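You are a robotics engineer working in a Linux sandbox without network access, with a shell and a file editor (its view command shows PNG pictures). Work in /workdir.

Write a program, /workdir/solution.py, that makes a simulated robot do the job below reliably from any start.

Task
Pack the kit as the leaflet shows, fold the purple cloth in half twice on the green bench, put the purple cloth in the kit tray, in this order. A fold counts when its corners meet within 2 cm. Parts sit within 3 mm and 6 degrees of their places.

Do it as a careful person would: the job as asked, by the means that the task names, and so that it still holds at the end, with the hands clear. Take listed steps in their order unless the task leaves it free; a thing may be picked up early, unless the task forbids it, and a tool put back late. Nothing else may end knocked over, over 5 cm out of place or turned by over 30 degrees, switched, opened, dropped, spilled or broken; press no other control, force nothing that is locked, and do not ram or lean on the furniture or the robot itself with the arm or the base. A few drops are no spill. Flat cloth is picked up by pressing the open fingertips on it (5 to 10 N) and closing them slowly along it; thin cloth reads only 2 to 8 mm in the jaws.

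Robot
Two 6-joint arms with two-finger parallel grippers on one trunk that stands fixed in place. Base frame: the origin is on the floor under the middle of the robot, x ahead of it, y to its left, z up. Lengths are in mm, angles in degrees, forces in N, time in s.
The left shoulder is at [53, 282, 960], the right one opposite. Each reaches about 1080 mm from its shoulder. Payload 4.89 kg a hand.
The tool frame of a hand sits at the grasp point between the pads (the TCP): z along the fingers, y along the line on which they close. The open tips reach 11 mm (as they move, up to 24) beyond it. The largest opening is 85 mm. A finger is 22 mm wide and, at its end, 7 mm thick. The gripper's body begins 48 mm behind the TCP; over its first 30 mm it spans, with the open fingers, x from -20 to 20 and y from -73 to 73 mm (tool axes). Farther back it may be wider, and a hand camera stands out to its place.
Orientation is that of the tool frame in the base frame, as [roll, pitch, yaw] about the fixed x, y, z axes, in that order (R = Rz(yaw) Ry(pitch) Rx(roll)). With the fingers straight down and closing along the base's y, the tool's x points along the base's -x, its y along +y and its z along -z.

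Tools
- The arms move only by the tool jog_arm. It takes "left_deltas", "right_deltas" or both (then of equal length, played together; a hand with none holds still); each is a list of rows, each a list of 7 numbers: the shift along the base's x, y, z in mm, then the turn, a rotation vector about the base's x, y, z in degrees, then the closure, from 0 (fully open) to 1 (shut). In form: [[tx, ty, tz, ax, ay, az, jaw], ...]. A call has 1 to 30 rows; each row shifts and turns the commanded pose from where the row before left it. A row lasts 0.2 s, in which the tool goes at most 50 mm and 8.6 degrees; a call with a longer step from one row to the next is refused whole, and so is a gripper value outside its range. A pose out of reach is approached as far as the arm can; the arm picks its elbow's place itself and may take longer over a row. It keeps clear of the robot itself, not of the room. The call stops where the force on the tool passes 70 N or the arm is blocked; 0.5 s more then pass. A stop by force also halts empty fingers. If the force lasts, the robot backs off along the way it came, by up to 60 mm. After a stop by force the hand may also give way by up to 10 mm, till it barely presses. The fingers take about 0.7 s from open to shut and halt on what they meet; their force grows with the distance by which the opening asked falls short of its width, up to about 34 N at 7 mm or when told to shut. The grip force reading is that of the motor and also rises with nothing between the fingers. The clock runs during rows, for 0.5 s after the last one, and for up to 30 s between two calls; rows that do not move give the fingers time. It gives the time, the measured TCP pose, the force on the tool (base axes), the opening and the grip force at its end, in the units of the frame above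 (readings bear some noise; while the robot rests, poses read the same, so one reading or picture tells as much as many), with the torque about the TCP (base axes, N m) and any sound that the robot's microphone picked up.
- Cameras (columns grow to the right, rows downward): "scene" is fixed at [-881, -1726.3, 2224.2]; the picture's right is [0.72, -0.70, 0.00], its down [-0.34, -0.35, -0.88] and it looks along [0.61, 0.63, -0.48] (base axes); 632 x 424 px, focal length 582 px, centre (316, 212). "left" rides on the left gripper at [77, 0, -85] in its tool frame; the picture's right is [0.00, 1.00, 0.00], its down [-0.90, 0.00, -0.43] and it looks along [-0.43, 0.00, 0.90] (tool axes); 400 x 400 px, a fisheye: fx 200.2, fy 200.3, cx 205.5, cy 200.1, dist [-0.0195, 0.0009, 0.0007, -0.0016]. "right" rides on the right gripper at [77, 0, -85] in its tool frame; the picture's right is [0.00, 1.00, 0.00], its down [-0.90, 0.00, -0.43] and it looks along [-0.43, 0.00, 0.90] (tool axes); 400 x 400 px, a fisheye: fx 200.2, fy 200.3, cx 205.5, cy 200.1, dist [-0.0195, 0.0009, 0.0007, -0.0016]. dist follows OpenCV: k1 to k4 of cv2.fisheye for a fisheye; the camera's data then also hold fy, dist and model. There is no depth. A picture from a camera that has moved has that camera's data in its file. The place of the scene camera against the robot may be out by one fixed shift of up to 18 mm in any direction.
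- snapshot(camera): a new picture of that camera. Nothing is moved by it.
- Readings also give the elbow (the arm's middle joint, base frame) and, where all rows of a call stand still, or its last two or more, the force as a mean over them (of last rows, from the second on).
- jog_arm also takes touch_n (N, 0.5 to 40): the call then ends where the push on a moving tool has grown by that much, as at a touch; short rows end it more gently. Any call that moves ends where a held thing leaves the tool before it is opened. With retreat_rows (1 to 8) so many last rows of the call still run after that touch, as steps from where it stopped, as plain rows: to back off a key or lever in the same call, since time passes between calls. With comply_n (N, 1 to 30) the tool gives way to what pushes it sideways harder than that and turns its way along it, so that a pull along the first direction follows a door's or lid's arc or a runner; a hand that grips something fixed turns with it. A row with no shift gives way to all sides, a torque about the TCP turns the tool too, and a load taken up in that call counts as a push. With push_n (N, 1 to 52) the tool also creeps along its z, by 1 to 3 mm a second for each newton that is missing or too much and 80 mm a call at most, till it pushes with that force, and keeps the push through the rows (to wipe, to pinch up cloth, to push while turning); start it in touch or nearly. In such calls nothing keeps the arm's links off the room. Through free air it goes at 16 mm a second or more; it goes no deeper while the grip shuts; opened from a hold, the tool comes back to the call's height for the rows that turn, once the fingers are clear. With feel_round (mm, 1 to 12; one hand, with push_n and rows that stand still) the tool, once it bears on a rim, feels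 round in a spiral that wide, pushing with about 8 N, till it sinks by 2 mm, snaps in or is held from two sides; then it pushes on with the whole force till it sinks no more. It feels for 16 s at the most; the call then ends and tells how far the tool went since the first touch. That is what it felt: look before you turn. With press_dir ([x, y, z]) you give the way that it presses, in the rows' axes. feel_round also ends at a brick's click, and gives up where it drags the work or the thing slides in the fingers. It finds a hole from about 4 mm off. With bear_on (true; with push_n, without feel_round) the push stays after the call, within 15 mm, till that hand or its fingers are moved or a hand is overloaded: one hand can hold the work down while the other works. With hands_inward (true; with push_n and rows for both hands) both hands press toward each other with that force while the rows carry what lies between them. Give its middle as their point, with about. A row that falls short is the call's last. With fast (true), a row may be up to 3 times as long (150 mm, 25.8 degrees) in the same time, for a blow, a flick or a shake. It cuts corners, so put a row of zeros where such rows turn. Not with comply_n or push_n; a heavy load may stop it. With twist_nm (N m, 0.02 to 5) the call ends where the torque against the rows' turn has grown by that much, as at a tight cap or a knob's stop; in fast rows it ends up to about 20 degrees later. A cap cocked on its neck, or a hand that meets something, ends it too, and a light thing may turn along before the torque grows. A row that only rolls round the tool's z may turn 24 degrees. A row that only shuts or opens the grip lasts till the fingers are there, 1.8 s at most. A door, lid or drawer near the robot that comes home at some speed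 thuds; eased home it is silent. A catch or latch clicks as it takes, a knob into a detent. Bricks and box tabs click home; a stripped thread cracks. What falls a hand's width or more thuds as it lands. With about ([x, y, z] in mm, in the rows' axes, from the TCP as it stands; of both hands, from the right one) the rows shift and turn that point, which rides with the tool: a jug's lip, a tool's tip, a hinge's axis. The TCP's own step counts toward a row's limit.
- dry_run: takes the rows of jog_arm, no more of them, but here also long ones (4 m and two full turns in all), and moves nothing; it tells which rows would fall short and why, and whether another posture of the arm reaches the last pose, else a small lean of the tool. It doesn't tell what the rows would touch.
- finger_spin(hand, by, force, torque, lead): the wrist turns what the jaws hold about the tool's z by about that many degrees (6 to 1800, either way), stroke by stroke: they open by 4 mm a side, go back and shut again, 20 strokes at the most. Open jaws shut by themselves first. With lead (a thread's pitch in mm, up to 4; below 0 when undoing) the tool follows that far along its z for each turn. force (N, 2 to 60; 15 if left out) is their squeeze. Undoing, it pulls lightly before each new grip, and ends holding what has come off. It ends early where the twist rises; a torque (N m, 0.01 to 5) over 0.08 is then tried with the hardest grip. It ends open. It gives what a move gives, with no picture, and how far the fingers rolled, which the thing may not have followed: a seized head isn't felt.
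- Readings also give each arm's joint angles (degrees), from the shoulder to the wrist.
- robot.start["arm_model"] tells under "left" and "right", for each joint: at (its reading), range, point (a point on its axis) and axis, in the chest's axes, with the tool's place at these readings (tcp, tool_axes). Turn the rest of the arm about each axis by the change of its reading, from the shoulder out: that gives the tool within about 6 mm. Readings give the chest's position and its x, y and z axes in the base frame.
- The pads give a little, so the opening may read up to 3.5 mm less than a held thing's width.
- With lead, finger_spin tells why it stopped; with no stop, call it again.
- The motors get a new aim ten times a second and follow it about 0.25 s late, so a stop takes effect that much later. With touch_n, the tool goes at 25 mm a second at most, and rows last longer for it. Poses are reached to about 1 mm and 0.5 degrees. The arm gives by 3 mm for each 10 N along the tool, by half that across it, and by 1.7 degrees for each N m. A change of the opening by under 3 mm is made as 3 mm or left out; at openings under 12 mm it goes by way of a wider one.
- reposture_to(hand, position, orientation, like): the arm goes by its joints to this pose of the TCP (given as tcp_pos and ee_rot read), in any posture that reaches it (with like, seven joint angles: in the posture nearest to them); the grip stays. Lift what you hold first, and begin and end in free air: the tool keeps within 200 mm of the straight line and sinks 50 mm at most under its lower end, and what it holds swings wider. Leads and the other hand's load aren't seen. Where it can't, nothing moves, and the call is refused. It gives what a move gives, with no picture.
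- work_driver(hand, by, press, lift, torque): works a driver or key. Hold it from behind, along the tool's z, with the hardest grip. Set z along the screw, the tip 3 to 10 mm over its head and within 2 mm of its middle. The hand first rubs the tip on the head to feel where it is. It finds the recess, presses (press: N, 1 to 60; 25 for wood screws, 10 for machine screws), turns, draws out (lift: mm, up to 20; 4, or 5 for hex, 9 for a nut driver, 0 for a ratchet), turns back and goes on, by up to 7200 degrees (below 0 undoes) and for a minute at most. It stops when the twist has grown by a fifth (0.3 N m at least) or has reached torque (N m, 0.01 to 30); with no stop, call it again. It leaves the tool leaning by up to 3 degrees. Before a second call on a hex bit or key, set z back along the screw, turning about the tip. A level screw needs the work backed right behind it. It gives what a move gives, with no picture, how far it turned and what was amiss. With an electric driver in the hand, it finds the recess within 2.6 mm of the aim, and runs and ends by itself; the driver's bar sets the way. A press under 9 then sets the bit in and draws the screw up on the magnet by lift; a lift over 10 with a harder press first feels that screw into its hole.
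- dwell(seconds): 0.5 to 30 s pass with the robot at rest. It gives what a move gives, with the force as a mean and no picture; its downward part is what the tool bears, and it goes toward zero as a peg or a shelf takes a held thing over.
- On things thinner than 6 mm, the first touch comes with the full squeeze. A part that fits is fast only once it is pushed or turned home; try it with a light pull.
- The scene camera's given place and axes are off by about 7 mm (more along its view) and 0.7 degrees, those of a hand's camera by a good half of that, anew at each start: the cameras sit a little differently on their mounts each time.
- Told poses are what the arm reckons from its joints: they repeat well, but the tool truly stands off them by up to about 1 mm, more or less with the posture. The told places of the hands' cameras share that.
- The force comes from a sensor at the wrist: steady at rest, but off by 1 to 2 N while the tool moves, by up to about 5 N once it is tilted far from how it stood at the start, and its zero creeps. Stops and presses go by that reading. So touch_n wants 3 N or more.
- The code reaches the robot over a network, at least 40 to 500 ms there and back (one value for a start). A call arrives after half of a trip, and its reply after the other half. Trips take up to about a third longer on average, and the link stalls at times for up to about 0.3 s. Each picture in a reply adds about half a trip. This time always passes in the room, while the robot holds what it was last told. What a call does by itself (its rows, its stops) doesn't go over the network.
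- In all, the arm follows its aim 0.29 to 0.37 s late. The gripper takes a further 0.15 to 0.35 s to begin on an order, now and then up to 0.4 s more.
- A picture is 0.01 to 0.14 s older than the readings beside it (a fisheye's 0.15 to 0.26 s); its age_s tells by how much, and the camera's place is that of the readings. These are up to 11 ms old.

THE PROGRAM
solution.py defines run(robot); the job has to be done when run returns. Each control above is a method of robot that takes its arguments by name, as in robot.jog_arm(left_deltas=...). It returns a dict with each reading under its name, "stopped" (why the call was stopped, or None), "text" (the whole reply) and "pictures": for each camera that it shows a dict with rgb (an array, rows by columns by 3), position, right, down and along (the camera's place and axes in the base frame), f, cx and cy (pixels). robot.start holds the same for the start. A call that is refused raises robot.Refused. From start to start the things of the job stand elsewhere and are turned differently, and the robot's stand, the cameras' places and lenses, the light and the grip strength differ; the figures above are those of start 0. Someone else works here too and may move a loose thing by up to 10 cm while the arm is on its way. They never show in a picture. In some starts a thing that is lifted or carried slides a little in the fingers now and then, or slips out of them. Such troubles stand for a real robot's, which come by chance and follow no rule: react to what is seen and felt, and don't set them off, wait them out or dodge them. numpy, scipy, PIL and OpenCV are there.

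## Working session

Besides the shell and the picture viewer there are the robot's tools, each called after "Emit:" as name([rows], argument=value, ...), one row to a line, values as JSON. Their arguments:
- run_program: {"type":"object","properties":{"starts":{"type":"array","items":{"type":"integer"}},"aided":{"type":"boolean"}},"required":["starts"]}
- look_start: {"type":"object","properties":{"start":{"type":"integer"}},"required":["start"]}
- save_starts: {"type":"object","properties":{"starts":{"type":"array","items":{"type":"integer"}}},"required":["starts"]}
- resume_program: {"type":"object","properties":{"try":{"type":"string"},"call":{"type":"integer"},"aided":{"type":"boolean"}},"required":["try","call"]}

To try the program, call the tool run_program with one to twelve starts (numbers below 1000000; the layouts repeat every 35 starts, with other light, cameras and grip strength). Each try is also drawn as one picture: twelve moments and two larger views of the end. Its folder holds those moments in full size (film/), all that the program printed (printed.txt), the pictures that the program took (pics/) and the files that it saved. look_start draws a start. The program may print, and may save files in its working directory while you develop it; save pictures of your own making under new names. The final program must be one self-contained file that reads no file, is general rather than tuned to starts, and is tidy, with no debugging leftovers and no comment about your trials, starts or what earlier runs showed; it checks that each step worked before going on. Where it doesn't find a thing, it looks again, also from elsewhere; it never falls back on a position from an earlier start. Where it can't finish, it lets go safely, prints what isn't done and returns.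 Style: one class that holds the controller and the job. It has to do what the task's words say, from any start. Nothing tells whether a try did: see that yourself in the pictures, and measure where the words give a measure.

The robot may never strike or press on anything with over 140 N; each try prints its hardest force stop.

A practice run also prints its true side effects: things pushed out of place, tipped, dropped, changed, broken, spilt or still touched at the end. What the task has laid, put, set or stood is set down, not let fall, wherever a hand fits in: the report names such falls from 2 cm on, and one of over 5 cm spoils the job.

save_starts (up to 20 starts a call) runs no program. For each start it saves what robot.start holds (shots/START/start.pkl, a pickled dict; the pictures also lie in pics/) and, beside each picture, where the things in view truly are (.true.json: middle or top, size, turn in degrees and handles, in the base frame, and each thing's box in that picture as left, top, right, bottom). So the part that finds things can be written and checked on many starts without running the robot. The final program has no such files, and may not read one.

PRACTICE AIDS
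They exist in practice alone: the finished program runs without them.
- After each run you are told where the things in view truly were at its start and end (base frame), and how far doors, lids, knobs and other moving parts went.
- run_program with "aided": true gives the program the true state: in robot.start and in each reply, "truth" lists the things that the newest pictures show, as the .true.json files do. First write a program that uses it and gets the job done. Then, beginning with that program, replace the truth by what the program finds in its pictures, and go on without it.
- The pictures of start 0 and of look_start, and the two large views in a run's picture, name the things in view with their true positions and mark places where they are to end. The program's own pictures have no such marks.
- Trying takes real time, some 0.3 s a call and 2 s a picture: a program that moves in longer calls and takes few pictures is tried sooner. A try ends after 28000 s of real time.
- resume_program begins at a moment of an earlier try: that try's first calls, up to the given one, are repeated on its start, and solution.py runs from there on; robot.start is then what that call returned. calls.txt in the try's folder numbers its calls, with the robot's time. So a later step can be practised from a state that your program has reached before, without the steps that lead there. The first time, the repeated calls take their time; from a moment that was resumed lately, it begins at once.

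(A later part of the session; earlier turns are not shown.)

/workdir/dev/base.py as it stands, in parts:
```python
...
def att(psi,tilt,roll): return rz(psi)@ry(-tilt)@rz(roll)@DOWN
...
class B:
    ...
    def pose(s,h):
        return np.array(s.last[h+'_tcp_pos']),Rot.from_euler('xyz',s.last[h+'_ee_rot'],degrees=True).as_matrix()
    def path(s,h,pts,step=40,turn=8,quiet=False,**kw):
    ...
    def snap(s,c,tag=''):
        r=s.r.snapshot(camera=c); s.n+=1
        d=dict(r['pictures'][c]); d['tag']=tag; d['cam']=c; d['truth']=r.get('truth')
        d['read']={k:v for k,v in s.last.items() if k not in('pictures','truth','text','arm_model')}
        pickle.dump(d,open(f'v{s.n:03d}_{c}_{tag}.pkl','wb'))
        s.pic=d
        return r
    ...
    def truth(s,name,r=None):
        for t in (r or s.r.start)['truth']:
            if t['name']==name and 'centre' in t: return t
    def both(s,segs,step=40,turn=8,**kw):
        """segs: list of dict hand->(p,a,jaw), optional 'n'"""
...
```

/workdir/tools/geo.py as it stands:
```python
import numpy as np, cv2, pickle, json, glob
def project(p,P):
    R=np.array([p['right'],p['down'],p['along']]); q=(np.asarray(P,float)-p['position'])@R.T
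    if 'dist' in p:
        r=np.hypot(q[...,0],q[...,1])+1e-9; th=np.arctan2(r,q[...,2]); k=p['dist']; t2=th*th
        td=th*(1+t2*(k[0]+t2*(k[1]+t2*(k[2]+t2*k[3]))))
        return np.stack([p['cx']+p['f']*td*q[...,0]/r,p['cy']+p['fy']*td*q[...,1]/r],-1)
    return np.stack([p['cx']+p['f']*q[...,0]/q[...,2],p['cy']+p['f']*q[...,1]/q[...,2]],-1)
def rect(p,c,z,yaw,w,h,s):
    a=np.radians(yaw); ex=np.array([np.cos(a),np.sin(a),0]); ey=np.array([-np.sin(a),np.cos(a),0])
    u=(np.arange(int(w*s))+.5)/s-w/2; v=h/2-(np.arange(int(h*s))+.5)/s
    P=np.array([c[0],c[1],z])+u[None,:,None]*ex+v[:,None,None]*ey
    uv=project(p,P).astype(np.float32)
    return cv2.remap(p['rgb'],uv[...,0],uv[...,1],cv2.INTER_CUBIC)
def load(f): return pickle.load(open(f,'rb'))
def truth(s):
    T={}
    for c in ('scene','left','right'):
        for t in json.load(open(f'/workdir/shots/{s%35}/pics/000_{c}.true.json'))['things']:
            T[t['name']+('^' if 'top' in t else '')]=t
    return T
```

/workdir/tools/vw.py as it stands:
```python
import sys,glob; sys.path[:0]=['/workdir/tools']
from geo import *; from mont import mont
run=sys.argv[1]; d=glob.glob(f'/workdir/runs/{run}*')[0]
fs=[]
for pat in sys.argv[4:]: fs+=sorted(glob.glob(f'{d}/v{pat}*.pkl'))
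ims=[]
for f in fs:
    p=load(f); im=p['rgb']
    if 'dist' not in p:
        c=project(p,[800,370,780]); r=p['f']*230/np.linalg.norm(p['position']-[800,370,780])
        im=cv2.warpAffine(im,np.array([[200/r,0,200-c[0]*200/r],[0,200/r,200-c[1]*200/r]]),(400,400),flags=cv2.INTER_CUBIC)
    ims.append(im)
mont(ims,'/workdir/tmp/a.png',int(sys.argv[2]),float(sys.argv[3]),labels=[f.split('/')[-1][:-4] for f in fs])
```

View /workdir/tmp/a.png

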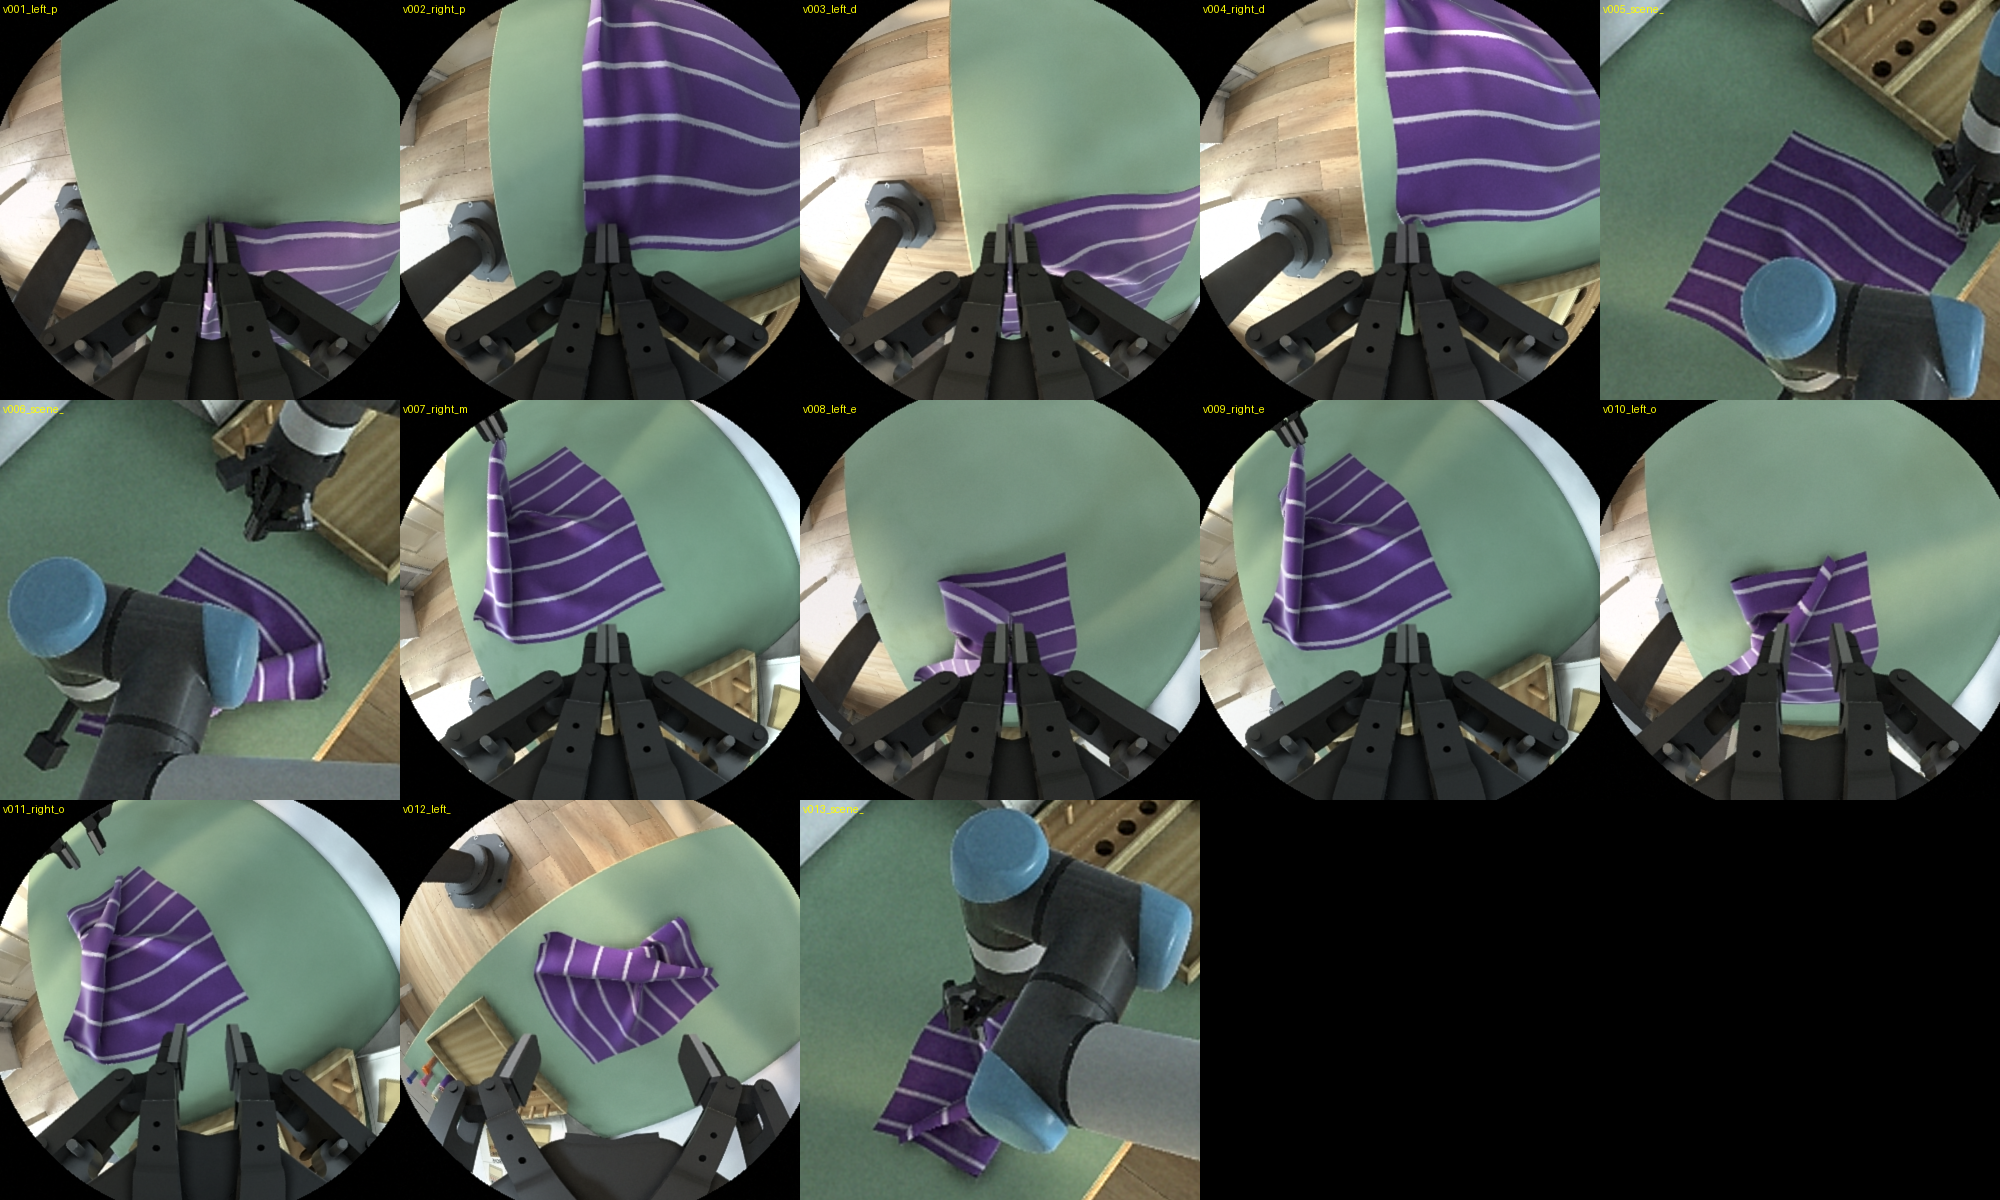

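```bash
cd /workdir; cat > dev/cl.py <<'E'
H=('left','right')
def corners(b,r):
    t=b.truth('purple cloth',r); C=np.array(t['own_corners']); print('   cloth',C.astype(int).tolist(),'top',t['top_z'],'open',t['lies_open']); return C
def unit(v): return v/np.linalg.norm(v)
def tcp(tip,a):
    R=att(*a); low=-R[:,0]*np.sign(R[2,0])*11*min(1,a[1]/12)
    return np.array(tip,float)-R[:,2]*24-low
def P3(p,z): return np.array([p[0],p[1],z],float)
def pinch(b,pts,A,gap,f=7,n=6):
    b.both([{h:(tcp(P3(pts[h],790),A[h]),A[h],1-gap[h]/85) for h in pts},{h:(tcp(P3(pts[h],745),A[h]),A[h],None) for h in pts}])
    rows={h+'_deltas':[[0,0,0,0,0,0,1-gap[h]/85]]*4+[[0,0,0,0,0,0,1-gap[h]/85*(1-(k+1)/n)] for k in range(n)]+[[0,0,0,0,0,0,1]]*2 for h in pts}
    b.last=b.r.jog_arm(**rows,push_n=f,press_dir=[0,0,-1])
    for h in pts:
        b.jaw[h]=1
        print('pinch',h,b.last['time'],(b.pose(h)[0]-tcp(P3(pts[h],740),A[h])).round(1),b.last[h+'_finger_gap'],b.last[h+'_contact_force'],b.last['stopped'])
def tips(b,seq,**kw):
    return b.both([{h:(tcp(w[h][0],w[h][1]),w[h][1],None) for h in w} for w in seq],**kw)
def quiet(b):
    import builtins,io,contextlib
    f=b.both
    def g(*a,**k):
        with contextlib.redirect_stdout(io.StringIO()): return f(*a,**k)
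    b.both=g
E
cat > dev/c3.py <<'E'
def run(robot):
    b=B(robot); quiet(b)
    key=int(b.truth('kit tray')['centre'][0])
    C=corners(b,robot.start)[:,:2]
    # tilt, a, s, gap
    V={786:[(15,12,20,36),(25,12,20,36),(25,20,25,50)],772:[(15,22,20,40),(10,8,16,26),(32,15,25,40)],771:[(20,18,25,50),(20,5,20,40),(5,5,14,24)]}[key]
    b.both([{'left':([650,540,900],(-90,5,0),None),'right':([620,200,920],(85,15,-180),None)}])
    for t,a,s,g in V:
        NL,NR,FR,FL=C
        A={'left':np.array([-90,t,0.]),'right':np.array([85,t,-180.])}
        pts={'left':NL+a*unit(FL-NL)+s*unit(NR-NL),'right':NR+a*unit(FR-NR)+s*unit(NL-NR)}
        print('VAR',t,a,s,g)
        pinch(b,pts,A,{h:g for h in H}); 
        r=tips(b,[{h:(P3(pts[h]-[15,0],790),A[h]) for h in H}],step=15); print('  lifted',r['left_finger_gap'],r['right_finger_gap'],r['stopped'])
        corners(b,b.snap('right','p')); b.snap('left','p')
        tips(b,[{h:(P3(pts[h]-[30,0],745),A[h]) for h in H}],step=15)
        b.both([{**{h:(None,None,1-36/85) for h in H},'n':3},{h:(b.pose(h)[0]+[0,0,40],None,None) for h in H}])
        C=corners(b,b.snap('right','o'))[:,:2]
E
cat dev/base.py dev/cl.py dev/c3.py > solution.py
```

```text
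(no output)
```

Emit:
run_program(starts=[15,21,16], aided=true)

```text
start 15: the program ran to its end; ended at 49 s after 26 calls; force stops 0; side effects: none; picture: runs/008_start15/film.png
truly, at the start (base frame, mm): kit tray middle [786.0, 93.0, 769.0], turned -96.0 degrees; short black spool middle [821.0, -85.0, 766.0], turned -88.0 degrees; short red spool middle [838.0, -143.0, 766.0], turned -128.0 degrees; short teal spool middle [864.0, -218.0, 766.0], turned -126.0 degrees; short purple spool middle [752.0, -92.0, 766.0], turned 22.0 degrees; short white spool middle [763.0, -200.0, 766.0], turned -75.0 degrees; yellow bead tube middle [888.0, -75.0, 768.0], turned -151.0 degrees; pink bead tube middle [704.0, -178.0, 768.0], turned 28.0 degrees; blue bead tube middle [669.0, -292.0, 768.0], turned 60.0 degrees; orange bead tube middle [683.0, -82.0, 768.0], turned 161.0 degrees; green bead tube middle [795.0, -254.0, 768.0], turned 145.0 degrees; purple cloth middle [808.0, 392.0, 741.0], its own corners [[674.0, 534.0, 741.0], [666.0, 274.0, 741.0], [929.0, 259.0, 741.0], [938.0, 517.0, 741.0]], 100% lying open; green bench top [875.0, 310.0, 740.0], turned -90.0 degrees; kit tray top [727.0, 99.0, 745.0], turned -96.0 degrees; class kit leaflet middle [1053.0, -50.0, 873.0], turned -90.0 degrees
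truly, at the end (base frame, mm): kit tray middle [786.0, 93.0, 769.0], turned -96.0 degrees; short black spool middle [821.0, -85.0, 766.0], turned -88.0 degrees; short red spool middle [838.0, -143.0, 766.0], turned -128.0 degrees; short teal spool middle [864.0, -218.0, 766.0], turned -126.0 degrees; short purple spool middle [752.0, -92.0, 766.0], turned 22.0 degrees; short white spool middle [763.0, -200.0, 766.0], turned -75.0 degrees; yellow bead tube middle [888.0, -75.0, 768.0], turned -151.0 degrees; pink bead tube middle [704.0, -178.0, 768.0], turned 28.0 degrees; blue bead tube middle [669.0, -292.0, 768.0], turned 60.0 degrees; orange bead tube middle [683.0, -82.0, 768.0], turned 161.0 degrees; green bead tube middle [795.0, -254.0, 768.0], turned 145.0 degrees; purple cloth middle [667.0, 399.0, 731.0], its own corners [[579.0, 532.0, 673.0], [571.0, 300.0, 671.0], [781.0, 269.0, 741.0], [783.0, 529.0, 741.0]], 82% lying open; green bench top [875.0, 310.0, 740.0], turned -90.0 degrees; kit tray top [727.0, 99.0, 745.0], turned -96.0 degrees
   cloth [[674, 534, 741], [666, 274, 741], [929, 259, 741], [938, 517, 741]] top 744.0 open 1.0
VAR 15 12 20 36
pinch left 16.6 [0.7 0.3 1.2] 1.8 [0.2, 0.5, 7.0] None
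pinch right 16.6 [1.2 0.1 0.1] 2.1 [0.6, 0.3, 6.8] None
  lifted 1.8 2.1 None
   cloth [[669, 533, 787], [655, 282, 778], [884, 270, 741], [881, 528, 741]] top 798.0 open 0.89
   cloth [[635, 534, 744], [623, 283, 750], [883, 269, 741], [881, 528, 741]] top 753.0 open 1.0
VAR 25 12 20 36
pinch left 29.9 [0.8 0.6 1.3] 2.1 [0.4, -0.6, 6.9] None
pinch right 29.9 [-0.1  0.6 -0.9] 2.1 [-1.2, -1.0, 6.8] None
  lifted 2.1 1.8 None
   cloth [[629, 532, 786], [605, 294, 804], [840, 266, 741], [842, 525, 741]] top 807.0 open 0.89
   cloth [[594, 535, 737], [582, 298, 756], [839, 265, 741], [842, 525, 741]] top 756.0 open 1.0
VAR 25 20 25 50
pinch left 42.5 [0.4 0.2 1.1] 2.4 [0.0, 0.0, 7.0] None
pinch right 42.5 [-2.3  1.5  0.8] 2.4 [-5.0, 0.2, 6.9] None
  lifted 2.4 2.1 None
   cloth [[595, 531, 785], [575, 317, 804], [790, 270, 741], [784, 530, 741]] top 809.0 open 0.84
   cloth [[592, 533, 671], [588, 300, 667], [781, 269, 741], [783, 529, 741]] top 744.0 open 0.79

start 21: the program ran to its end; ended at 72 s after 26 calls; force stops 0; side effects: none; picture: runs/008_start21/film.png
truly, at the start (base frame, mm): kit tray middle [772.0, 56.0, 769.0], turned -94.0 degrees; short black spool middle [687.0, -272.0, 766.0], turned 71.0 degrees; short red spool middle [807.0, -346.0, 766.0], turned 11.0 degrees; short teal spool middle [834.0, -208.0, 766.0], turned 9.0 degrees; short purple spool middle [638.0, -180.0, 766.0], turned 80.0 degrees; short white spool middle [645.0, -344.0, 766.0], turned -116.0 degrees; yellow bead tube middle [753.0, -266.0, 768.0], turned -42.0 degrees; pink bead tube middle [795.0, -103.0, 768.0], turned -164.0 degrees; blue bead tube middle [888.0, -270.0, 768.0], turned 97.0 degrees; orange bead tube middle [848.0, -114.0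, 768.0], turned 116.0 degrees; green bead tube middle [749.0, -113.0, 768.0], turned 20.0 degrees; purple cloth middle [789.0, 372.0, 741.0], its own corners [[635.0, 491.0, 741.0], [666.0, 233.0, 741.0], [929.0, 259.0, 741.0], [898.0, 516.0, 741.0]], 100% lying open; green bench top [875.0, 260.0, 740.0], turned -90.0 degrees; kit tray top [713.0, 61.0, 745.0], turned -94.0 degrees
truly, at the end (base frame, mm): kit tray middle [772.0, 56.0, 769.0], turned -94.0 degrees; short purple spool middle [638.0, -180.0, 766.0], turned 80.0 degrees; purple cloth middle [686.0, 358.0, 737.0], its own corners [[589.0, 493.0, 699.0], [583.0, 243.0, 694.0], [807.0, 228.0, 741.0], [808.0, 488.0, 741.0]], 91% lying open; green bench top [875.0, 260.0, 740.0], turned -90.0 degrees
   cloth [[635, 491, 741], [666, 233, 741], [929, 259, 741], [898, 516, 741]] top 744.0 open 1.0
VAR 15 22 20 40
pinch left 24.6 [ 1.2 -0.3  0.8] 7.0 [1.8, 0.7, 6.9] None
pinch right 24.6 [1.5 0.4 0.3] 2.0 [0.0, 0.5, 7.0] None
  lifted 0.0 2.0 stopped in row 4 (left hand): the held thing left the tool; the commanded pose is now the measured one
   cloth [[620, 484, 741], [663, 245, 770], [890, 242, 741], [872, 502, 741]] top 786.0 open 0.96
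   cloth [[624, 494, 741], [629, 243, 747], [879, 236, 741], [872, 497, 741]] top 752.0 open 1.0
VAR 10 8 16 26
pinch left 46.7 [ 0.6 -0.5  1.1] 4.7 [0.3, -0.5, 7.2] None
pinch right 46.7 [ 0.6 -0.2  1.8] 2.7 [0.8, 0.6, 7.4] None
  lifted 0.0 2.0 stopped in row 4 (left hand): the held thing left the tool; the commanded pose is now the measured one
   cloth [[607, 490, 750], [612, 250, 779], [837, 208, 741], [858, 467, 741]] top 794.0 open 0.96
   cloth [[610, 493, 749], [582, 249, 752], [833, 207, 741], [859, 466, 741]] top 752.0 open 1.0
VAR 32 15 25 40
pinch left 66.1 [ 0.2 -0.4  0.8] 2.0 [1.7, 0.7, 8.0] None
pinch right 66.1 [ 0.4 -0.2  0.2] 8.2 [-1.4, -1.9, 7.7] None
  lifted 2.0 0.0 stopped in row 3 (right hand): the held thing left the tool; the commanded pose is now the measured one
   cloth [[605, 495, 773], [595, 260, 697], [811, 220, 741], [821, 480, 741]] top 780.0 open 0.9
   cloth [[590, 493, 699], [586, 243, 693], [807, 228, 741], [808, 488, 741]] top 745.0 open 0.91

start 16: the program ran to its end; ended at 52 s after 26 calls; force stops 0; side effects: none; picture: runs/008_start16/film.png
truly, at the start (base frame, mm): kit tray middle [771.0, 57.0, 769.0], turned -93.0 degrees; short black spool middle [679.0, -389.0, 766.0], turned -165.0 degrees; short red spool middle [847.0, -363.0, 766.0], turned -14.0 degrees; short teal spool middle [888.0, -219.0, 766.0], turned 130.0 degrees; short purple spool middle [709.0, -250.0, 766.0], turned -6.0 degrees; short white spool middle [763.0, -189.0, 766.0], turned 174.0 degrees; yellow bead tube middle [875.0, -96.0, 768.0], turned 176.0 degrees; pink bead tube middle [765.0, -124.0, 768.0], turned -41.0 degrees; blue bead tube middle [656.0, -328.0, 768.0], turned 0.0 degrees; orange bead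 tube middle [819.0, -274.0, 768.0], turned 81.0 degrees; green bead tube middle [653.0, -129.0, 768.0], turned 29.0 degrees; purple cloth middle [777.0, 360.0, 741.0], its own corners [[657.0, 514.0, 741.0], [624.0, 256.0, 741.0], [884.0, 216.0, 741.0], [917.0, 471.0, 741.0]], 100% lying open; green bench top [875.0, 260.0, 740.0], turned -90.0 degrees; kit tray top [712.0, 60.0, 745.0], turned -93.0 degrees; class kit leaflet middle [1053.0, -100.0, 873.0], turned -90.0 degrees
truly, at the end (base frame, mm): kit tray middle [771.0, 57.0, 769.0], turned -93.0 degrees; short black spool middle [679.0, -389.0, 766.0], turned -165.0 degrees; short red spool middle [847.0, -363.0, 766.0], turned -14.0 degrees; short teal spool middle [888.0, -219.0, 766.0], turned 130.0 degrees; short purple spool middle [709.0, -250.0, 766.0], turned -6.0 degrees; short white spool middle [763.0, -189.0, 766.0], turned 174.0 degrees; yellow bead tube middle [875.0, -96.0, 768.0], turned 176.0 degrees; pink bead tube middle [765.0, -124.0, 768.0], turned -41.0 degrees; blue bead tube middle [656.0, -328.0, 768.0], turned 0.0 degrees; orange bead tube middle [819.0, -274.0, 768.0], turned 81.0 degrees; green bead tube middle [653.0, -129.0, 768.0], turned 29.0 degrees; purple cloth middle [663.0, 371.0, 729.0], its own corners [[586.0, 513.0, 676.0], [601.0, 266.0, 653.0], [767.0, 233.0, 741.0], [784.0, 491.0, 741.0]], 77% lying open; green bench top [875.0, 260.0, 740.0], turned -90.0 degrees; kit tray top [712.0, 60.0, 745.0], turned -93.0 degrees
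   cloth [[657, 514, 741], [624, 256, 741], [884, 216, 741], [917, 471, 741]] top 745.0 open 1.0
VAR 20 18 25 50
pinch left 24.0 [0.7 0.5 1.4] 2.0 [-1.2, -1.7, 7.0] None
pinch right 24.0 [ 0.4 -0.1  0.9] 7.5 [-1.2, -1.2, 8.0] None
  lifted 2.0 7.5 None
   cloth [[664, 507, 796], [619, 258, 784], [838, 230, 741], [856, 487, 741]] top 808.0 open 0.88
   cloth [[619, 512, 749], [585, 262, 723], [837, 231, 741], [852, 489, 741]] top 755.0 open 0.99
VAR 20 5 20 40
pinch left 34.7 [ 0.5 -0.2  1. ] 2.0 [-0.9, -0.6, 6.6] None
pinch right 34.7 [ 0.2  0.7 -0.2] 1.7 [-1.1, -1.6, 8.3] None
  lifted 2.0 1.7 None
   cloth [[604, 509, 798], [572, 270, 770], [783, 227, 741], [808, 484, 741]] top 799.0 open 0.88
   cloth [[587, 514, 697], [592, 267, 667], [780, 227, 741], [804, 485, 741]] top 746.0 open 0.85
VAR 5 5 14 24
pinch left 46.6 [-0.7  0.  -3.9] 0.0 [-4.5, 0.8, 5.6] None
pinch right 46.6 [ 0.5 -0.   1. ] 0.0 [0.5, -1.6, 8.6] None
  lifted 0.0 0.0 None
   cloth [[589, 514, 676], [597, 266, 653], [767, 233, 741], [784, 491, 741]] top 745.0 open 0.77
   cloth [[586, 513, 676], [601, 266, 653], [767, 233, 741], [784, 491, 741]] top 745.0 open 0.77
```

```bash
cd /workdir; ls runs
```

```text
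003_start31
004_start0
005_start2
006_start15
007_start15
008_start15
008_start16
008_start21
```

```bash
cd /workdir; python3 tools/vw.py 008_start21 5 0.9 0; cat runs/008_start21/calls.txt | head -12 | tr '\n' ';'; echo; cat runs/008_start15/calls.txt | head -12| tr '\n' ';'; python3 - <<'E'
import sys; sys.path[:0]=['tools','dev']
from geo import *
for r in ('21','15','16'):
  for f in sorted(glob.glob(f'runs/008_start{r}/v*right_p.pkl')):
    d=load(f)['read']; print(r,[d[k] for k in ('left_finger_gap','left_grip_force','right_finger_gap','right_grip_force')])
E
```

```text
1 6.8 s jog_arm;2 8.5 s jog_arm;3 10.5 s jog_arm;4 24.6 s jog_arm;5 26.0 s jog_arm;6 26.3 s snapshot;7 26.7 s snapshot;8 28.3 s jog_arm;9 30.8 s jog_arm;10 31.2 s snapshot;11 32.8 s jog_arm;12 46.7 s jog_arm;
1 6.8 s jog_arm;2 8.4 s jog_arm;3 10.5 s jog_arm;4 16.6 s jog_arm;5 18.2 s jog_arm;6 18.4 s snapshot;7 18.8 s snapshot;8 20.4 s jog_arm;9 22.4 s jog_arm;10 22.7 s snapshot;11 24.4 s jog_arm;12 29.9 s jog_arm;21 [0.0, 13.0, 2.0, 26.5]
21 [0.0, 24.1, 2.0, 29.9]
21 [2.0, 25.9, 0.0, 11.5]
15 [1.8, 30.8, 2.1, 30.5]
15 [2.1, 30.4, 1.8, 29.9]
15 [2.4, 20.7, 2.1, 19.2]
16 [2.0, 28.8, 7.5, 10.6]
16 [2.0, 42.2, 1.7, 42.7]
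16 [0.0, 34.2, 0.0, 35.1]
```

View /workdir/tmp/a.png

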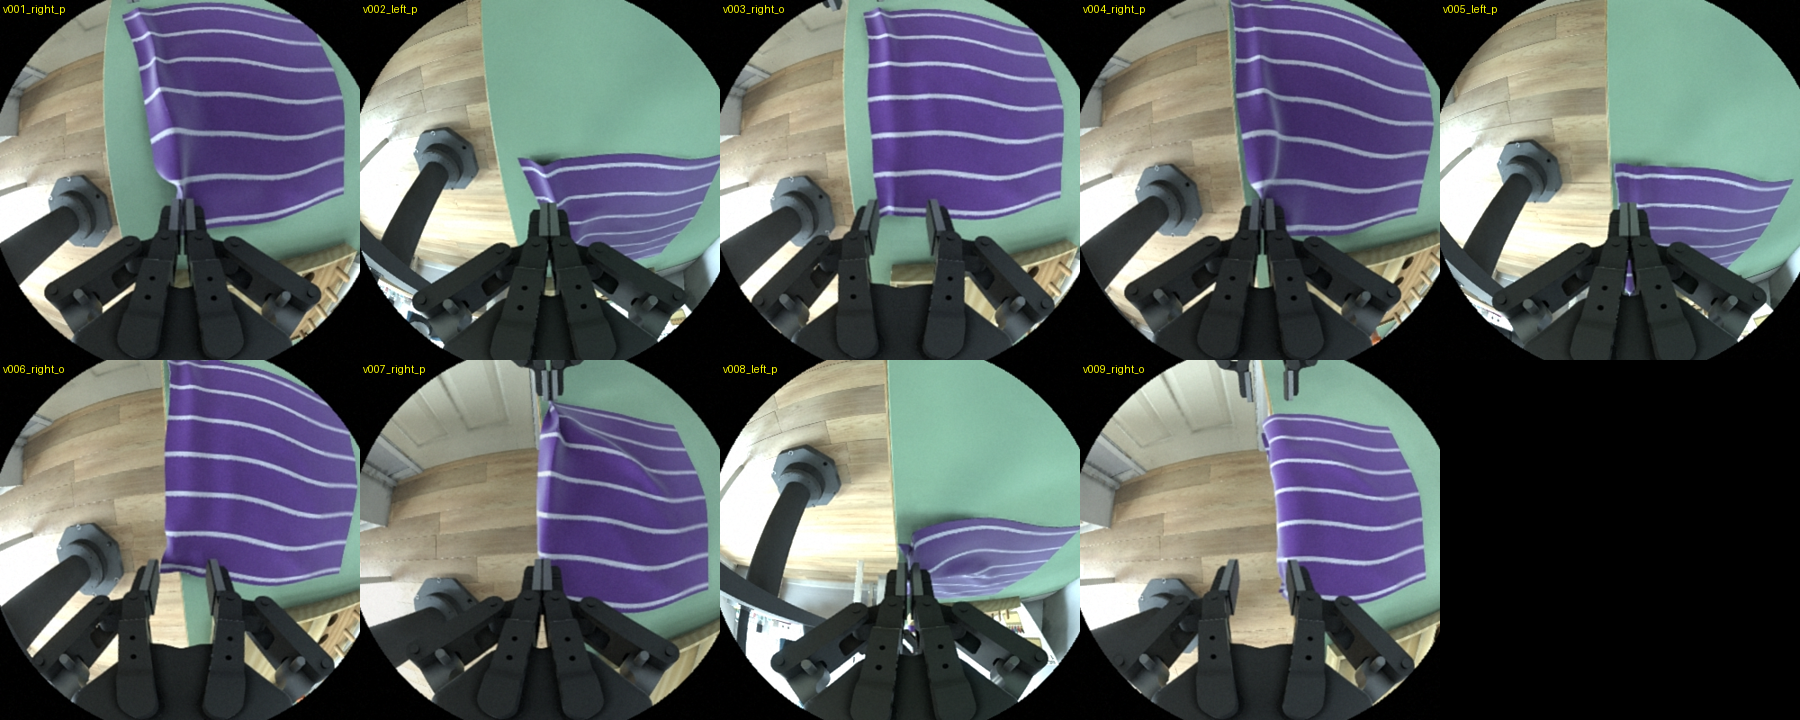

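```bash
cd /workdir; cat > dev/c4.py <<'E'
def st(b,tag):
    print('   ',tag,f"t={b.last['time']:.1f}",*[f"| z {b.last[h+'_tcp_pos'][2]} Fz {b.last[h+'_contact_force'][2]} gap {b.last[h+'_finger_gap']} gf {b.last[h+'_grip_force']}" for h in H],(b.last['stopped'] or '')[:40])
def run(robot):
    b=B(robot); quiet(b)
    key=int(b.truth('kit tray')['centre'][0])
    C=np.array(b.truth('purple cloth')['own_corners'])[:,:2]
    V={772:[(5,6,0),(7,1,0),(5,1,0),(7,3,0),(5,3,1),(7,6,1)],786:[(7,1,0),(5,3,1),(5,6,0),(7,3,0),(5,1,0),(7,6,1)],771:[(5,3,1),(7,3,0),(5,1,0),(7,6,1),(5,6,0),(7,1,0)]}[key]
    b.both([{'left':([650,540,900],(-90,5,0),None),'right':([620,200,920],(85,15,-180),None)}])
    t,a,s,g=15,16,20,40
    for f,n,mv in V:
        NL,NR,FR,FL=C
        A={'left':np.array([-90,t,0.]),'right':np.array([85,t,-180.])}
        pts={'left':NL+a*unit(FL-NL)+s*unit(NR-NL),'right':NR+a*unit(FR-NR)+s*unit(NL-NR)}
        print('VAR',f,n,mv)
        b.both([{h:(tcp(P3(pts[h],770),A[h]),A[h],1-g/85) for h in pts},{h:(tcp(P3(pts[h],745),A[h]),A[h],None) for h in pts}])
        rows=[[0,0,0,0,0,0,1-g/85]]*4+[[0,0.3*(-1)**k*mv,0,0,0,0,1-g/85*(1-(k+1)/n)] for k in range(n)]+[[0,0,0,0,0,0,1]]*2
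        b.last=robot.jog_arm(left_deltas=rows,right_deltas=rows,push_n=f,press_dir=[0,0,-1]); b.jaw={h:1 for h in H}; st(b,'shut')
        b.both([{**{h:(b.pose(h)[0]+[0,0,2.5],None,None) for h in H},'n':2},{'n':2}]); st(b,'ease')
        r=tips(b,[{h:(P3(pts[h],770),A[h]) for h in H}],step=10); st(b,'lift')
        tips(b,[{h:(P3(pts[h]+[5,0],746),A[h]) for h in H}],step=15)
        b.both([{**{h:(None,None,1-g/85) for h in H},'n':2},{h:(b.pose(h)[0]+[0,0,25],None,None) for h in H}])
        C=np.array(b.truth('purple cloth',b.snap('right','o'))['own_corners'])[:,:2]
E
cat dev/base.py dev/cl.py dev/c4.py > solution.py
```

```text
(no output)
```

Emit:
run_program(starts=[21,16], aided=true)

```text
start 21: the program ran to its end; ended at 89 s after 44 calls; force stops 0; side effects: none; picture: runs/009_start21/film.png
truly, at the start (base frame, mm): kit tray middle [772.0, 56.0, 769.0], turned -94.0 degrees; short black spool middle [687.0, -272.0, 766.0], turned 71.0 degrees; short red spool middle [807.0, -346.0, 766.0], turned 11.0 degrees; short teal spool middle [834.0, -208.0, 766.0], turned 9.0 degrees; short purple spool middle [638.0, -180.0, 766.0], turned 80.0 degrees; short white spool middle [645.0, -344.0, 766.0], turned -116.0 degrees; yellow bead tube middle [753.0, -266.0, 768.0], turned -42.0 degrees; pink bead tube middle [795.0, -103.0, 768.0], turned -164.0 degrees; blue bead tube middle [888.0, -270.0, 768.0], turned 97.0 degrees; orange bead tube middle [848.0, -114.0, 768.0], turned 116.0 degrees; green bead tube middle [749.0, -113.0, 768.0], turned 20.0 degrees; purple cloth middle [789.0, 372.0, 741.0], its own corners [[635.0, 491.0, 741.0], [666.0, 233.0, 741.0], [929.0, 259.0, 741.0], [898.0, 516.0, 741.0]], 100% lying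 open; green bench top [875.0, 260.0, 740.0], turned -90.0 degrees; kit tray top [713.0, 61.0, 745.0], turned -94.0 degrees
truly, at the end (base frame, mm): kit tray middle [772.0, 56.0, 769.0], turned -94.0 degrees; short black spool middle [687.0, -272.0, 766.0], turned 71.0 degrees; short red spool middle [807.0, -346.0, 766.0], turned 11.0 degrees; short teal spool middle [834.0, -208.0, 766.0], turned 9.0 degrees; short purple spool middle [638.0, -180.0, 766.0], turned 80.0 degrees; short white spool middle [645.0, -344.0, 766.0], turned -116.0 degrees; yellow bead tube middle [753.0, -266.0, 768.0], turned -42.0 degrees; pink bead tube middle [795.0, -103.0, 768.0], turned -164.0 degrees; blue bead tube middle [888.0, -270.0, 768.0], turned 97.0 degrees; orange bead tube middle [848.0, -114.0, 768.0], turned 116.0 degrees; green bead tube middle [749.0, -113.0, 768.0], turned 20.0 degrees; purple cloth middle [692.0, 351.0, 745.0], its own corners [[662.0, 488.0, 742.0], [599.0, 246.0, 741.0], [779.0, 212.0, 741.0], [814.0, 470.0, 741.0]], 73% lying open; green bench top [875.0, 260.0, 740.0], turned -90.0 degrees; kit tray top [713.0, 61.0, 745.0], turned -94.0 degrees
VAR 5 6 0
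    shut t=15.1 | z 766.8 Fz 5.8 gap 2.0 gf 26.8 | z 767.9 Fz 4.3 gap 2.0 gf 29.7 
    ease t=16.7 | z 767.2 Fz 0.7 gap 2.0 gf 26.2 | z 768.0 Fz 2.0 gap 2.0 gf 29.7 
    lift t=18.2 | z 795.7 Fz -0.2 gap 2.0 gf 26.5 | z 794.3 Fz -1.0 gap 1.6 gf 29.5 
VAR 7 1 0
    shut t=27.2 | z 766.2 Fz 7.1 gap 3.9 gf 29.6 | z 767.0 Fz 7.0 gap 2.0 gf 29.5 
    ease t=28.9 | z 766.2 Fz 3.3 gap 3.9 gf 29.5 | z 767.1 Fz 4.2 gap 2.0 gf 29.6 
    lift t=30.4 | z 794.9 Fz -0.1 gap 3.9 gf 29.8 | z 793.1 Fz -0.9 gap 2.0 gf 29.8 
VAR 5 1 0
    shut t=38.3 | z 766.8 Fz 5.6 gap 2.3 gf 30.1 | z 766.5 Fz 5.2 gap 2.0 gf 29.6 
    ease t=40.0 | z 767.1 Fz 1.4 gap 2.3 gf 30.4 | z 766.5 Fz 2.0 gap 2.0 gf 30.1 
    lift t=41.5 | z 795.6 Fz 0.1 gap 2.3 gf 30.0 | z 795.1 Fz -0.8 gap 2.0 gf 29.7 
VAR 7 3 0
    shut t=54.9 | z 766.9 Fz 5.6 gap 2.0 gf 29.7 | z 766.5 Fz 8.1 gap 3.9 gf 4.5 
    ease t=57.1 | z 767.3 Fz 1.2 gap 2.0 gf 29.9 | z 766.6 Fz 3.7 gap 2.0 gf 29.4 
    lift t=58.6 | z 796.2 Fz -0.1 gap 2.0 gf 29.7 | z 793.8 Fz -0.8 gap 2.0 gf 29.6 
VAR 5 3 1
    shut t=68.7 | z 767.3 Fz 5.0 gap 9.4 gf 27.7 | z 767.3 Fz 5.9 gap 2.3 gf 29.7 
    ease t=70.4 | z 767.6 Fz 1.5 gap 9.0 gf 27.1 | z 767.6 Fz 3.1 gap 2.3 gf 29.5 
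    lift t=71.9 | z 796.0 Fz -0.3 gap 9.0 gf 27.2 | z 794.2 Fz -1.1 gap 2.3 gf 29.6 
VAR 7 6 1
    shut t=81.4 | z 767.6 Fz 7.1 gap 8.2 gf 24.3 | z 766.3 Fz 6.7 gap 2.3 gf 24.4 
    ease t=83.1 | z 768.3 Fz 1.3 gap 8.2 gf 23.0 | z 766.3 Fz 4.1 gap 2.3 gf 24.9 
    lift t=84.5 | z 795.1 Fz 0.1 gap 8.2 gf 22.7 | z 794.5 Fz -0.7 gap 2.3 gf 24.6

start 16: the program ran to its end; ended at 93 s after 44 calls; force stops 0; side effects: none; picture: runs/009_start16/film.png
truly, at the start (base frame, mm): kit tray middle [771.0, 57.0, 769.0], turned -93.0 degrees; short black spool middle [679.0, -389.0, 766.0], turned -165.0 degrees; short red spool middle [847.0, -363.0, 766.0], turned -14.0 degrees; short teal spool middle [888.0, -219.0, 766.0], turned 130.0 degrees; short purple spool middle [709.0, -250.0, 766.0], turned -6.0 degrees; short white spool middle [763.0, -189.0, 766.0], turned 174.0 degrees; yellow bead tube middle [875.0, -96.0, 768.0], turned 176.0 degrees; pink bead tube middle [765.0, -124.0, 768.0], turned -41.0 degrees; blue bead tube middle [656.0, -328.0, 768.0], turned 0.0 degrees; orange bead tube middle [819.0, -274.0, 768.0], turned 81.0 degrees; green bead tube middle [653.0, -129.0, 768.0], turned 29.0 degrees; purple cloth middle [777.0, 360.0, 741.0], its own corners [[657.0, 514.0, 741.0], [624.0, 256.0, 741.0], [884.0, 216.0, 741.0], [917.0, 471.0, 741.0]], 100% lying open; green bench top [875.0, 260.0, 740.0], turned -90.0 degrees; kit tray top [712.0, 60.0, 745.0], turned -93.0 degrees; class kit leaflet middle [1053.0, -100.0, 873.0], turned -90.0 degrees
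truly, at the end (base frame, mm): kit tray middle [771.0, 57.0, 769.0], turned -93.0 degrees; short black spool middle [679.0, -389.0, 766.0], turned -165.0 degrees; short red spool middle [847.0, -363.0, 766.0], turned -14.0 degrees; short teal spool middle [888.0, -219.0, 766.0], turned 130.0 degrees; short purple spool middle [709.0, -250.0, 766.0], turned -6.0 degrees; short white spool middle [763.0, -189.0, 766.0], turned 174.0 degrees; yellow bead tube middle [875.0, -96.0, 768.0], turned 176.0 degrees; pink bead tube middle [765.0, -124.0, 768.0], turned -41.0 degrees; blue bead tube middle [656.0, -328.0, 768.0], turned 0.0 degrees; orange bead tube middle [819.0, -274.0, 768.0], turned 81.0 degrees; green bead tube middle [653.0, -129.0, 768.0], turned 29.0 degrees; purple cloth middle [708.0, 348.0, 744.0], its own corners [[664.0, 512.0, 747.0], [636.0, 292.0, 743.0], [773.0, 186.0, 741.0], [850.0, 433.0, 741.0]], 79% lying open; green bench top [875.0, 260.0, 740.0], turned -90.0 degrees; kit tray top [712.0, 60.0, 745.0], turned -93.0 degrees
VAR 5 3 1
    shut t=14.2 | z 767.3 Fz 4.7 gap 1.7 gf 42.8 | z 767.2 Fz 5.3 gap 1.7 gf 42.9 
    ease t=15.7 | z 767.3 Fz 0.5 gap 1.7 gf 42.9 | z 767.5 Fz 2.4 gap 1.7 gf 42.8 
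    lift t=17.0 | z 795.7 Fz -0.4 gap 1.7 gf 42.6 | z 795.1 Fz -0.4 gap 1.7 gf 43.2 
VAR 7 3 0
    shut t=29.5 | z 767.3 Fz 5.9 gap 3.7 gf 6.0 | z 767.1 Fz 8.0 gap 2.7 gf 4.2 
    ease t=31.6 | z 767.4 Fz 2.6 gap 2.0 gf 42.9 | z 767.2 Fz 3.1 gap 2.0 gf 42.6 
    lift t=32.9 | z 795.0 Fz -0.4 gap 2.0 gf 43.1 | z 792.8 Fz -1.0 gap 2.0 gf 42.9 
VAR 5 1 0
    shut t=40.0 | z 767.0 Fz 5.7 gap 1.7 gf 42.6 | z 766.2 Fz 5.5 gap 2.4 gf 42.4 
    ease t=41.5 | z 767.3 Fz 0.8 gap 1.7 gf 43.3 | z 766.5 Fz 1.0 gap 2.4 gf 42.8 
    lift t=42.8 | z 796.2 Fz -0.2 gap 1.7 gf 42.9 | z 795.7 Fz -0.5 gap 2.4 gf 42.8 
VAR 7 6 1
    shut t=56.4 | z 767.1 Fz 7.1 gap 2.0 gf 41.5 | z 766.0 Fz 7.2 gap 2.4 gf 42.6 
    ease t=57.9 | z 767.5 Fz 2.9 gap 2.0 gf 40.8 | z 766.1 Fz 2.7 gap 2.4 gf 42.7 
    lift t=59.2 | z 795.3 Fz -0.3 gap 2.0 gf 40.2 | z 794.3 Fz -0.7 gap 2.4 gf 43.3 
VAR 5 6 0
    shut t=73.7 | z 767.4 Fz 5.2 gap 2.0 gf 38.8 | z 769.0 Fz 5.1 gap 1.7 gf 37.6 
    ease t=75.2 | z 767.7 Fz 0.3 gap 2.0 gf 39.2 | z 769.5 Fz 2.7 gap 1.7 gf 37.4 
    lift t=76.5 | z 795.6 Fz 0.0 gap 2.0 gf 39.6 | z 794.6 Fz -0.4 gap 1.7 gf 37.8 
VAR 7 1 0
    shut t=87.4 | z 766.5 Fz 6.8 gap 3.1 gf 13.2 | z 767.4 Fz 6.1 gap 1.7 gf 42.6 
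    ease t=88.9 | z 766.7 Fz 3.2 gap 3.1 gf 13.3 | z 767.6 Fz 3.3 gap 1.7 gf 42.8 
    lift t=90.2 | z 794.8 Fz -0.6 gap 3.1 gf 13.3 | z 794.0 Fz -0.4 gap 1.7 gf 42.8
```

```bash
cd /workdir; cat > dev/cl.py <<'E'
H=('left','right')
def corners(b,r):
    t=b.truth('purple cloth',r); C=np.array(t['own_corners']); print('   cloth',C.astype(int).tolist(),'top',t['top_z'],'open',t['lies_open']); return C
def unit(v): return v/np.linalg.norm(v)
def tcp(tip,a):
    R=att(*a); low=-R[:,0]*np.sign(R[2,0])*11*min(1,abs(a[1])/12)
    return np.array(tip,float)-R[:,2]*24-low
def P3(p,z): return np.array([p[0],p[1],z],float)
def st(b,tag):
    o=[k for k in b.last if 'reach' in k]
    print('  ',tag,f"t={b.last['time']:.0f}",*[f"|{np.round(b.last[h+'_tcp_pos']).astype(int)} g {b.last[h+'_finger_gap']} f {b.last[h+'_grip_force']:.0f}" for h in H],(b.last['stopped'] or '')[:60],o or '')
def pinch(b,pts,A,gap,f=5,n=3,z=745):
    b.both([{h:(tcp(P3(pts[h],790),A[h]),A[h],1-gap[h]/85) for h in pts},{h:(tcp(P3(pts[h],z),A[h]),A[h],None) for h in pts}])
    rows={h+'_deltas':[[0,0,0,0,0,0,1-gap[h]/85]]*4+[[0,0,0,0,0,0,1-gap[h]/85*(1-(k+1)/n)] for k in range(n)]+[[0,0,0,0,0,0,1]]*2 for h in pts}
    b.last=b.r.jog_arm(**rows,push_n=f,press_dir=[0,0,-1])
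    for h in pts: b.jaw[h]=1
    b.both([{**{h:(b.pose(h)[0]+[0,0,2],None,None) for h in pts},'n':2},{'n':2}]); st(b,'pinch')
def tips(b,seq,**kw):
    return b.both([{h:(tcp(w[h][0],w[h][1]),w[h][1],None) for h in w} for w in seq],**kw)
def quiet(b):
    import builtins,io,contextlib
    f=b.both
    def g(*a,**k):
        with contextlib.redirect_stdout(io.StringIO()): return f(*a,**k)
    b.both=g
E
cat > dev/c5.py <<'E'
def run(robot):
    b=B(robot); quiet(b)
    key=int(b.truth('kit tray')['centre'][0])
    C=np.array(b.truth('purple cloth')['own_corners'])[:,:2]
    # psi, a, s, gap
    V={772:{'left':(-90,16,18,40),'right':(85,16,18,40)},786:{'left':(-90,6,16,30),'right':(85,6,18,30)},771:{'left':(0,8,16,40),'right':(45,14,14,36)}}[key]
    A={'left':np.array([V['left'][0],10,0.]),'right':np.array([V['right'][0],12,-180.])}
    b.both([{'left':([650,540,900],A['left'],None),'right':([620,200,920],A['right'],None)}])
    NL,NR,FR,FL=C
    pts={'left':NL+V['left'][1]*unit(FL-NL)+V['left'][2]*unit(NR-NL),'right':NR+V['right'][1]*unit(FR-NR)+V['right'][2]*unit(NL-NR)}
    pinch(b,pts,A,{h:V[h][3] for h in H}); b.snap('left','p'); b.snap('right','p')
    W=np.linalg.norm(pts['left']-pts['right'])
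    y={'right':275,'left':275+W}; xc=630
    tips(b,[{h:(P3(pts[h]-[10,0],765),A[h]) for h in H},{h:([xc-95,y[h],800],A[h]) for h in H}],step=15); st(b,'drag')
    C=corners(b,b.snap('right','d'))[:,:2]
    far={'left':C[3]+[0,-V['left'][2]],'right':C[2]+[0,V['right'][2]]}
    A2={'left':A['left'],'right':np.array([min(70,V['right'][0]),28,-180.])}
    seq=[]
    for t in np.linspace(.3,1,8):
        w={}
        for h in H:
            xc=far[h][0]-130; R=120
            w[h]=([xc-R*np.cos(np.pi*t),y[h]+(far[h][1]-y[h])*t,747+.75*R*np.sin(np.pi*t)],A[h]+(A2[h]-A[h])*min(1,t*1.3))
        seq.append(w)
    tips(b,seq[:4],step=15); st(b,'mid'); corners(b,b.snap('right','m'))
    tips(b,seq[4:],step=15); st(b,'end'); b.snap('left','e'); corners(b,b.snap('right','e'))
    b.both([{**{h:(None,None,1-30/85) for h in H},'n':4}]); b.snap('left','o');corners(b,b.snap('right','o'))
    b.both([{h:(b.pose(h)[0]+[15,0,45],None,None) for h in H}],step=15)
    b.both([{'left':([720,420,900],(0,0,0),0),'right':([600,100,950],None,None)}]); corners(b,b.snap('left')); b.snap('scene')
E
cat dev/base.py dev/cl.py dev/c5.py > solution.py
```

```text
(no output)
```

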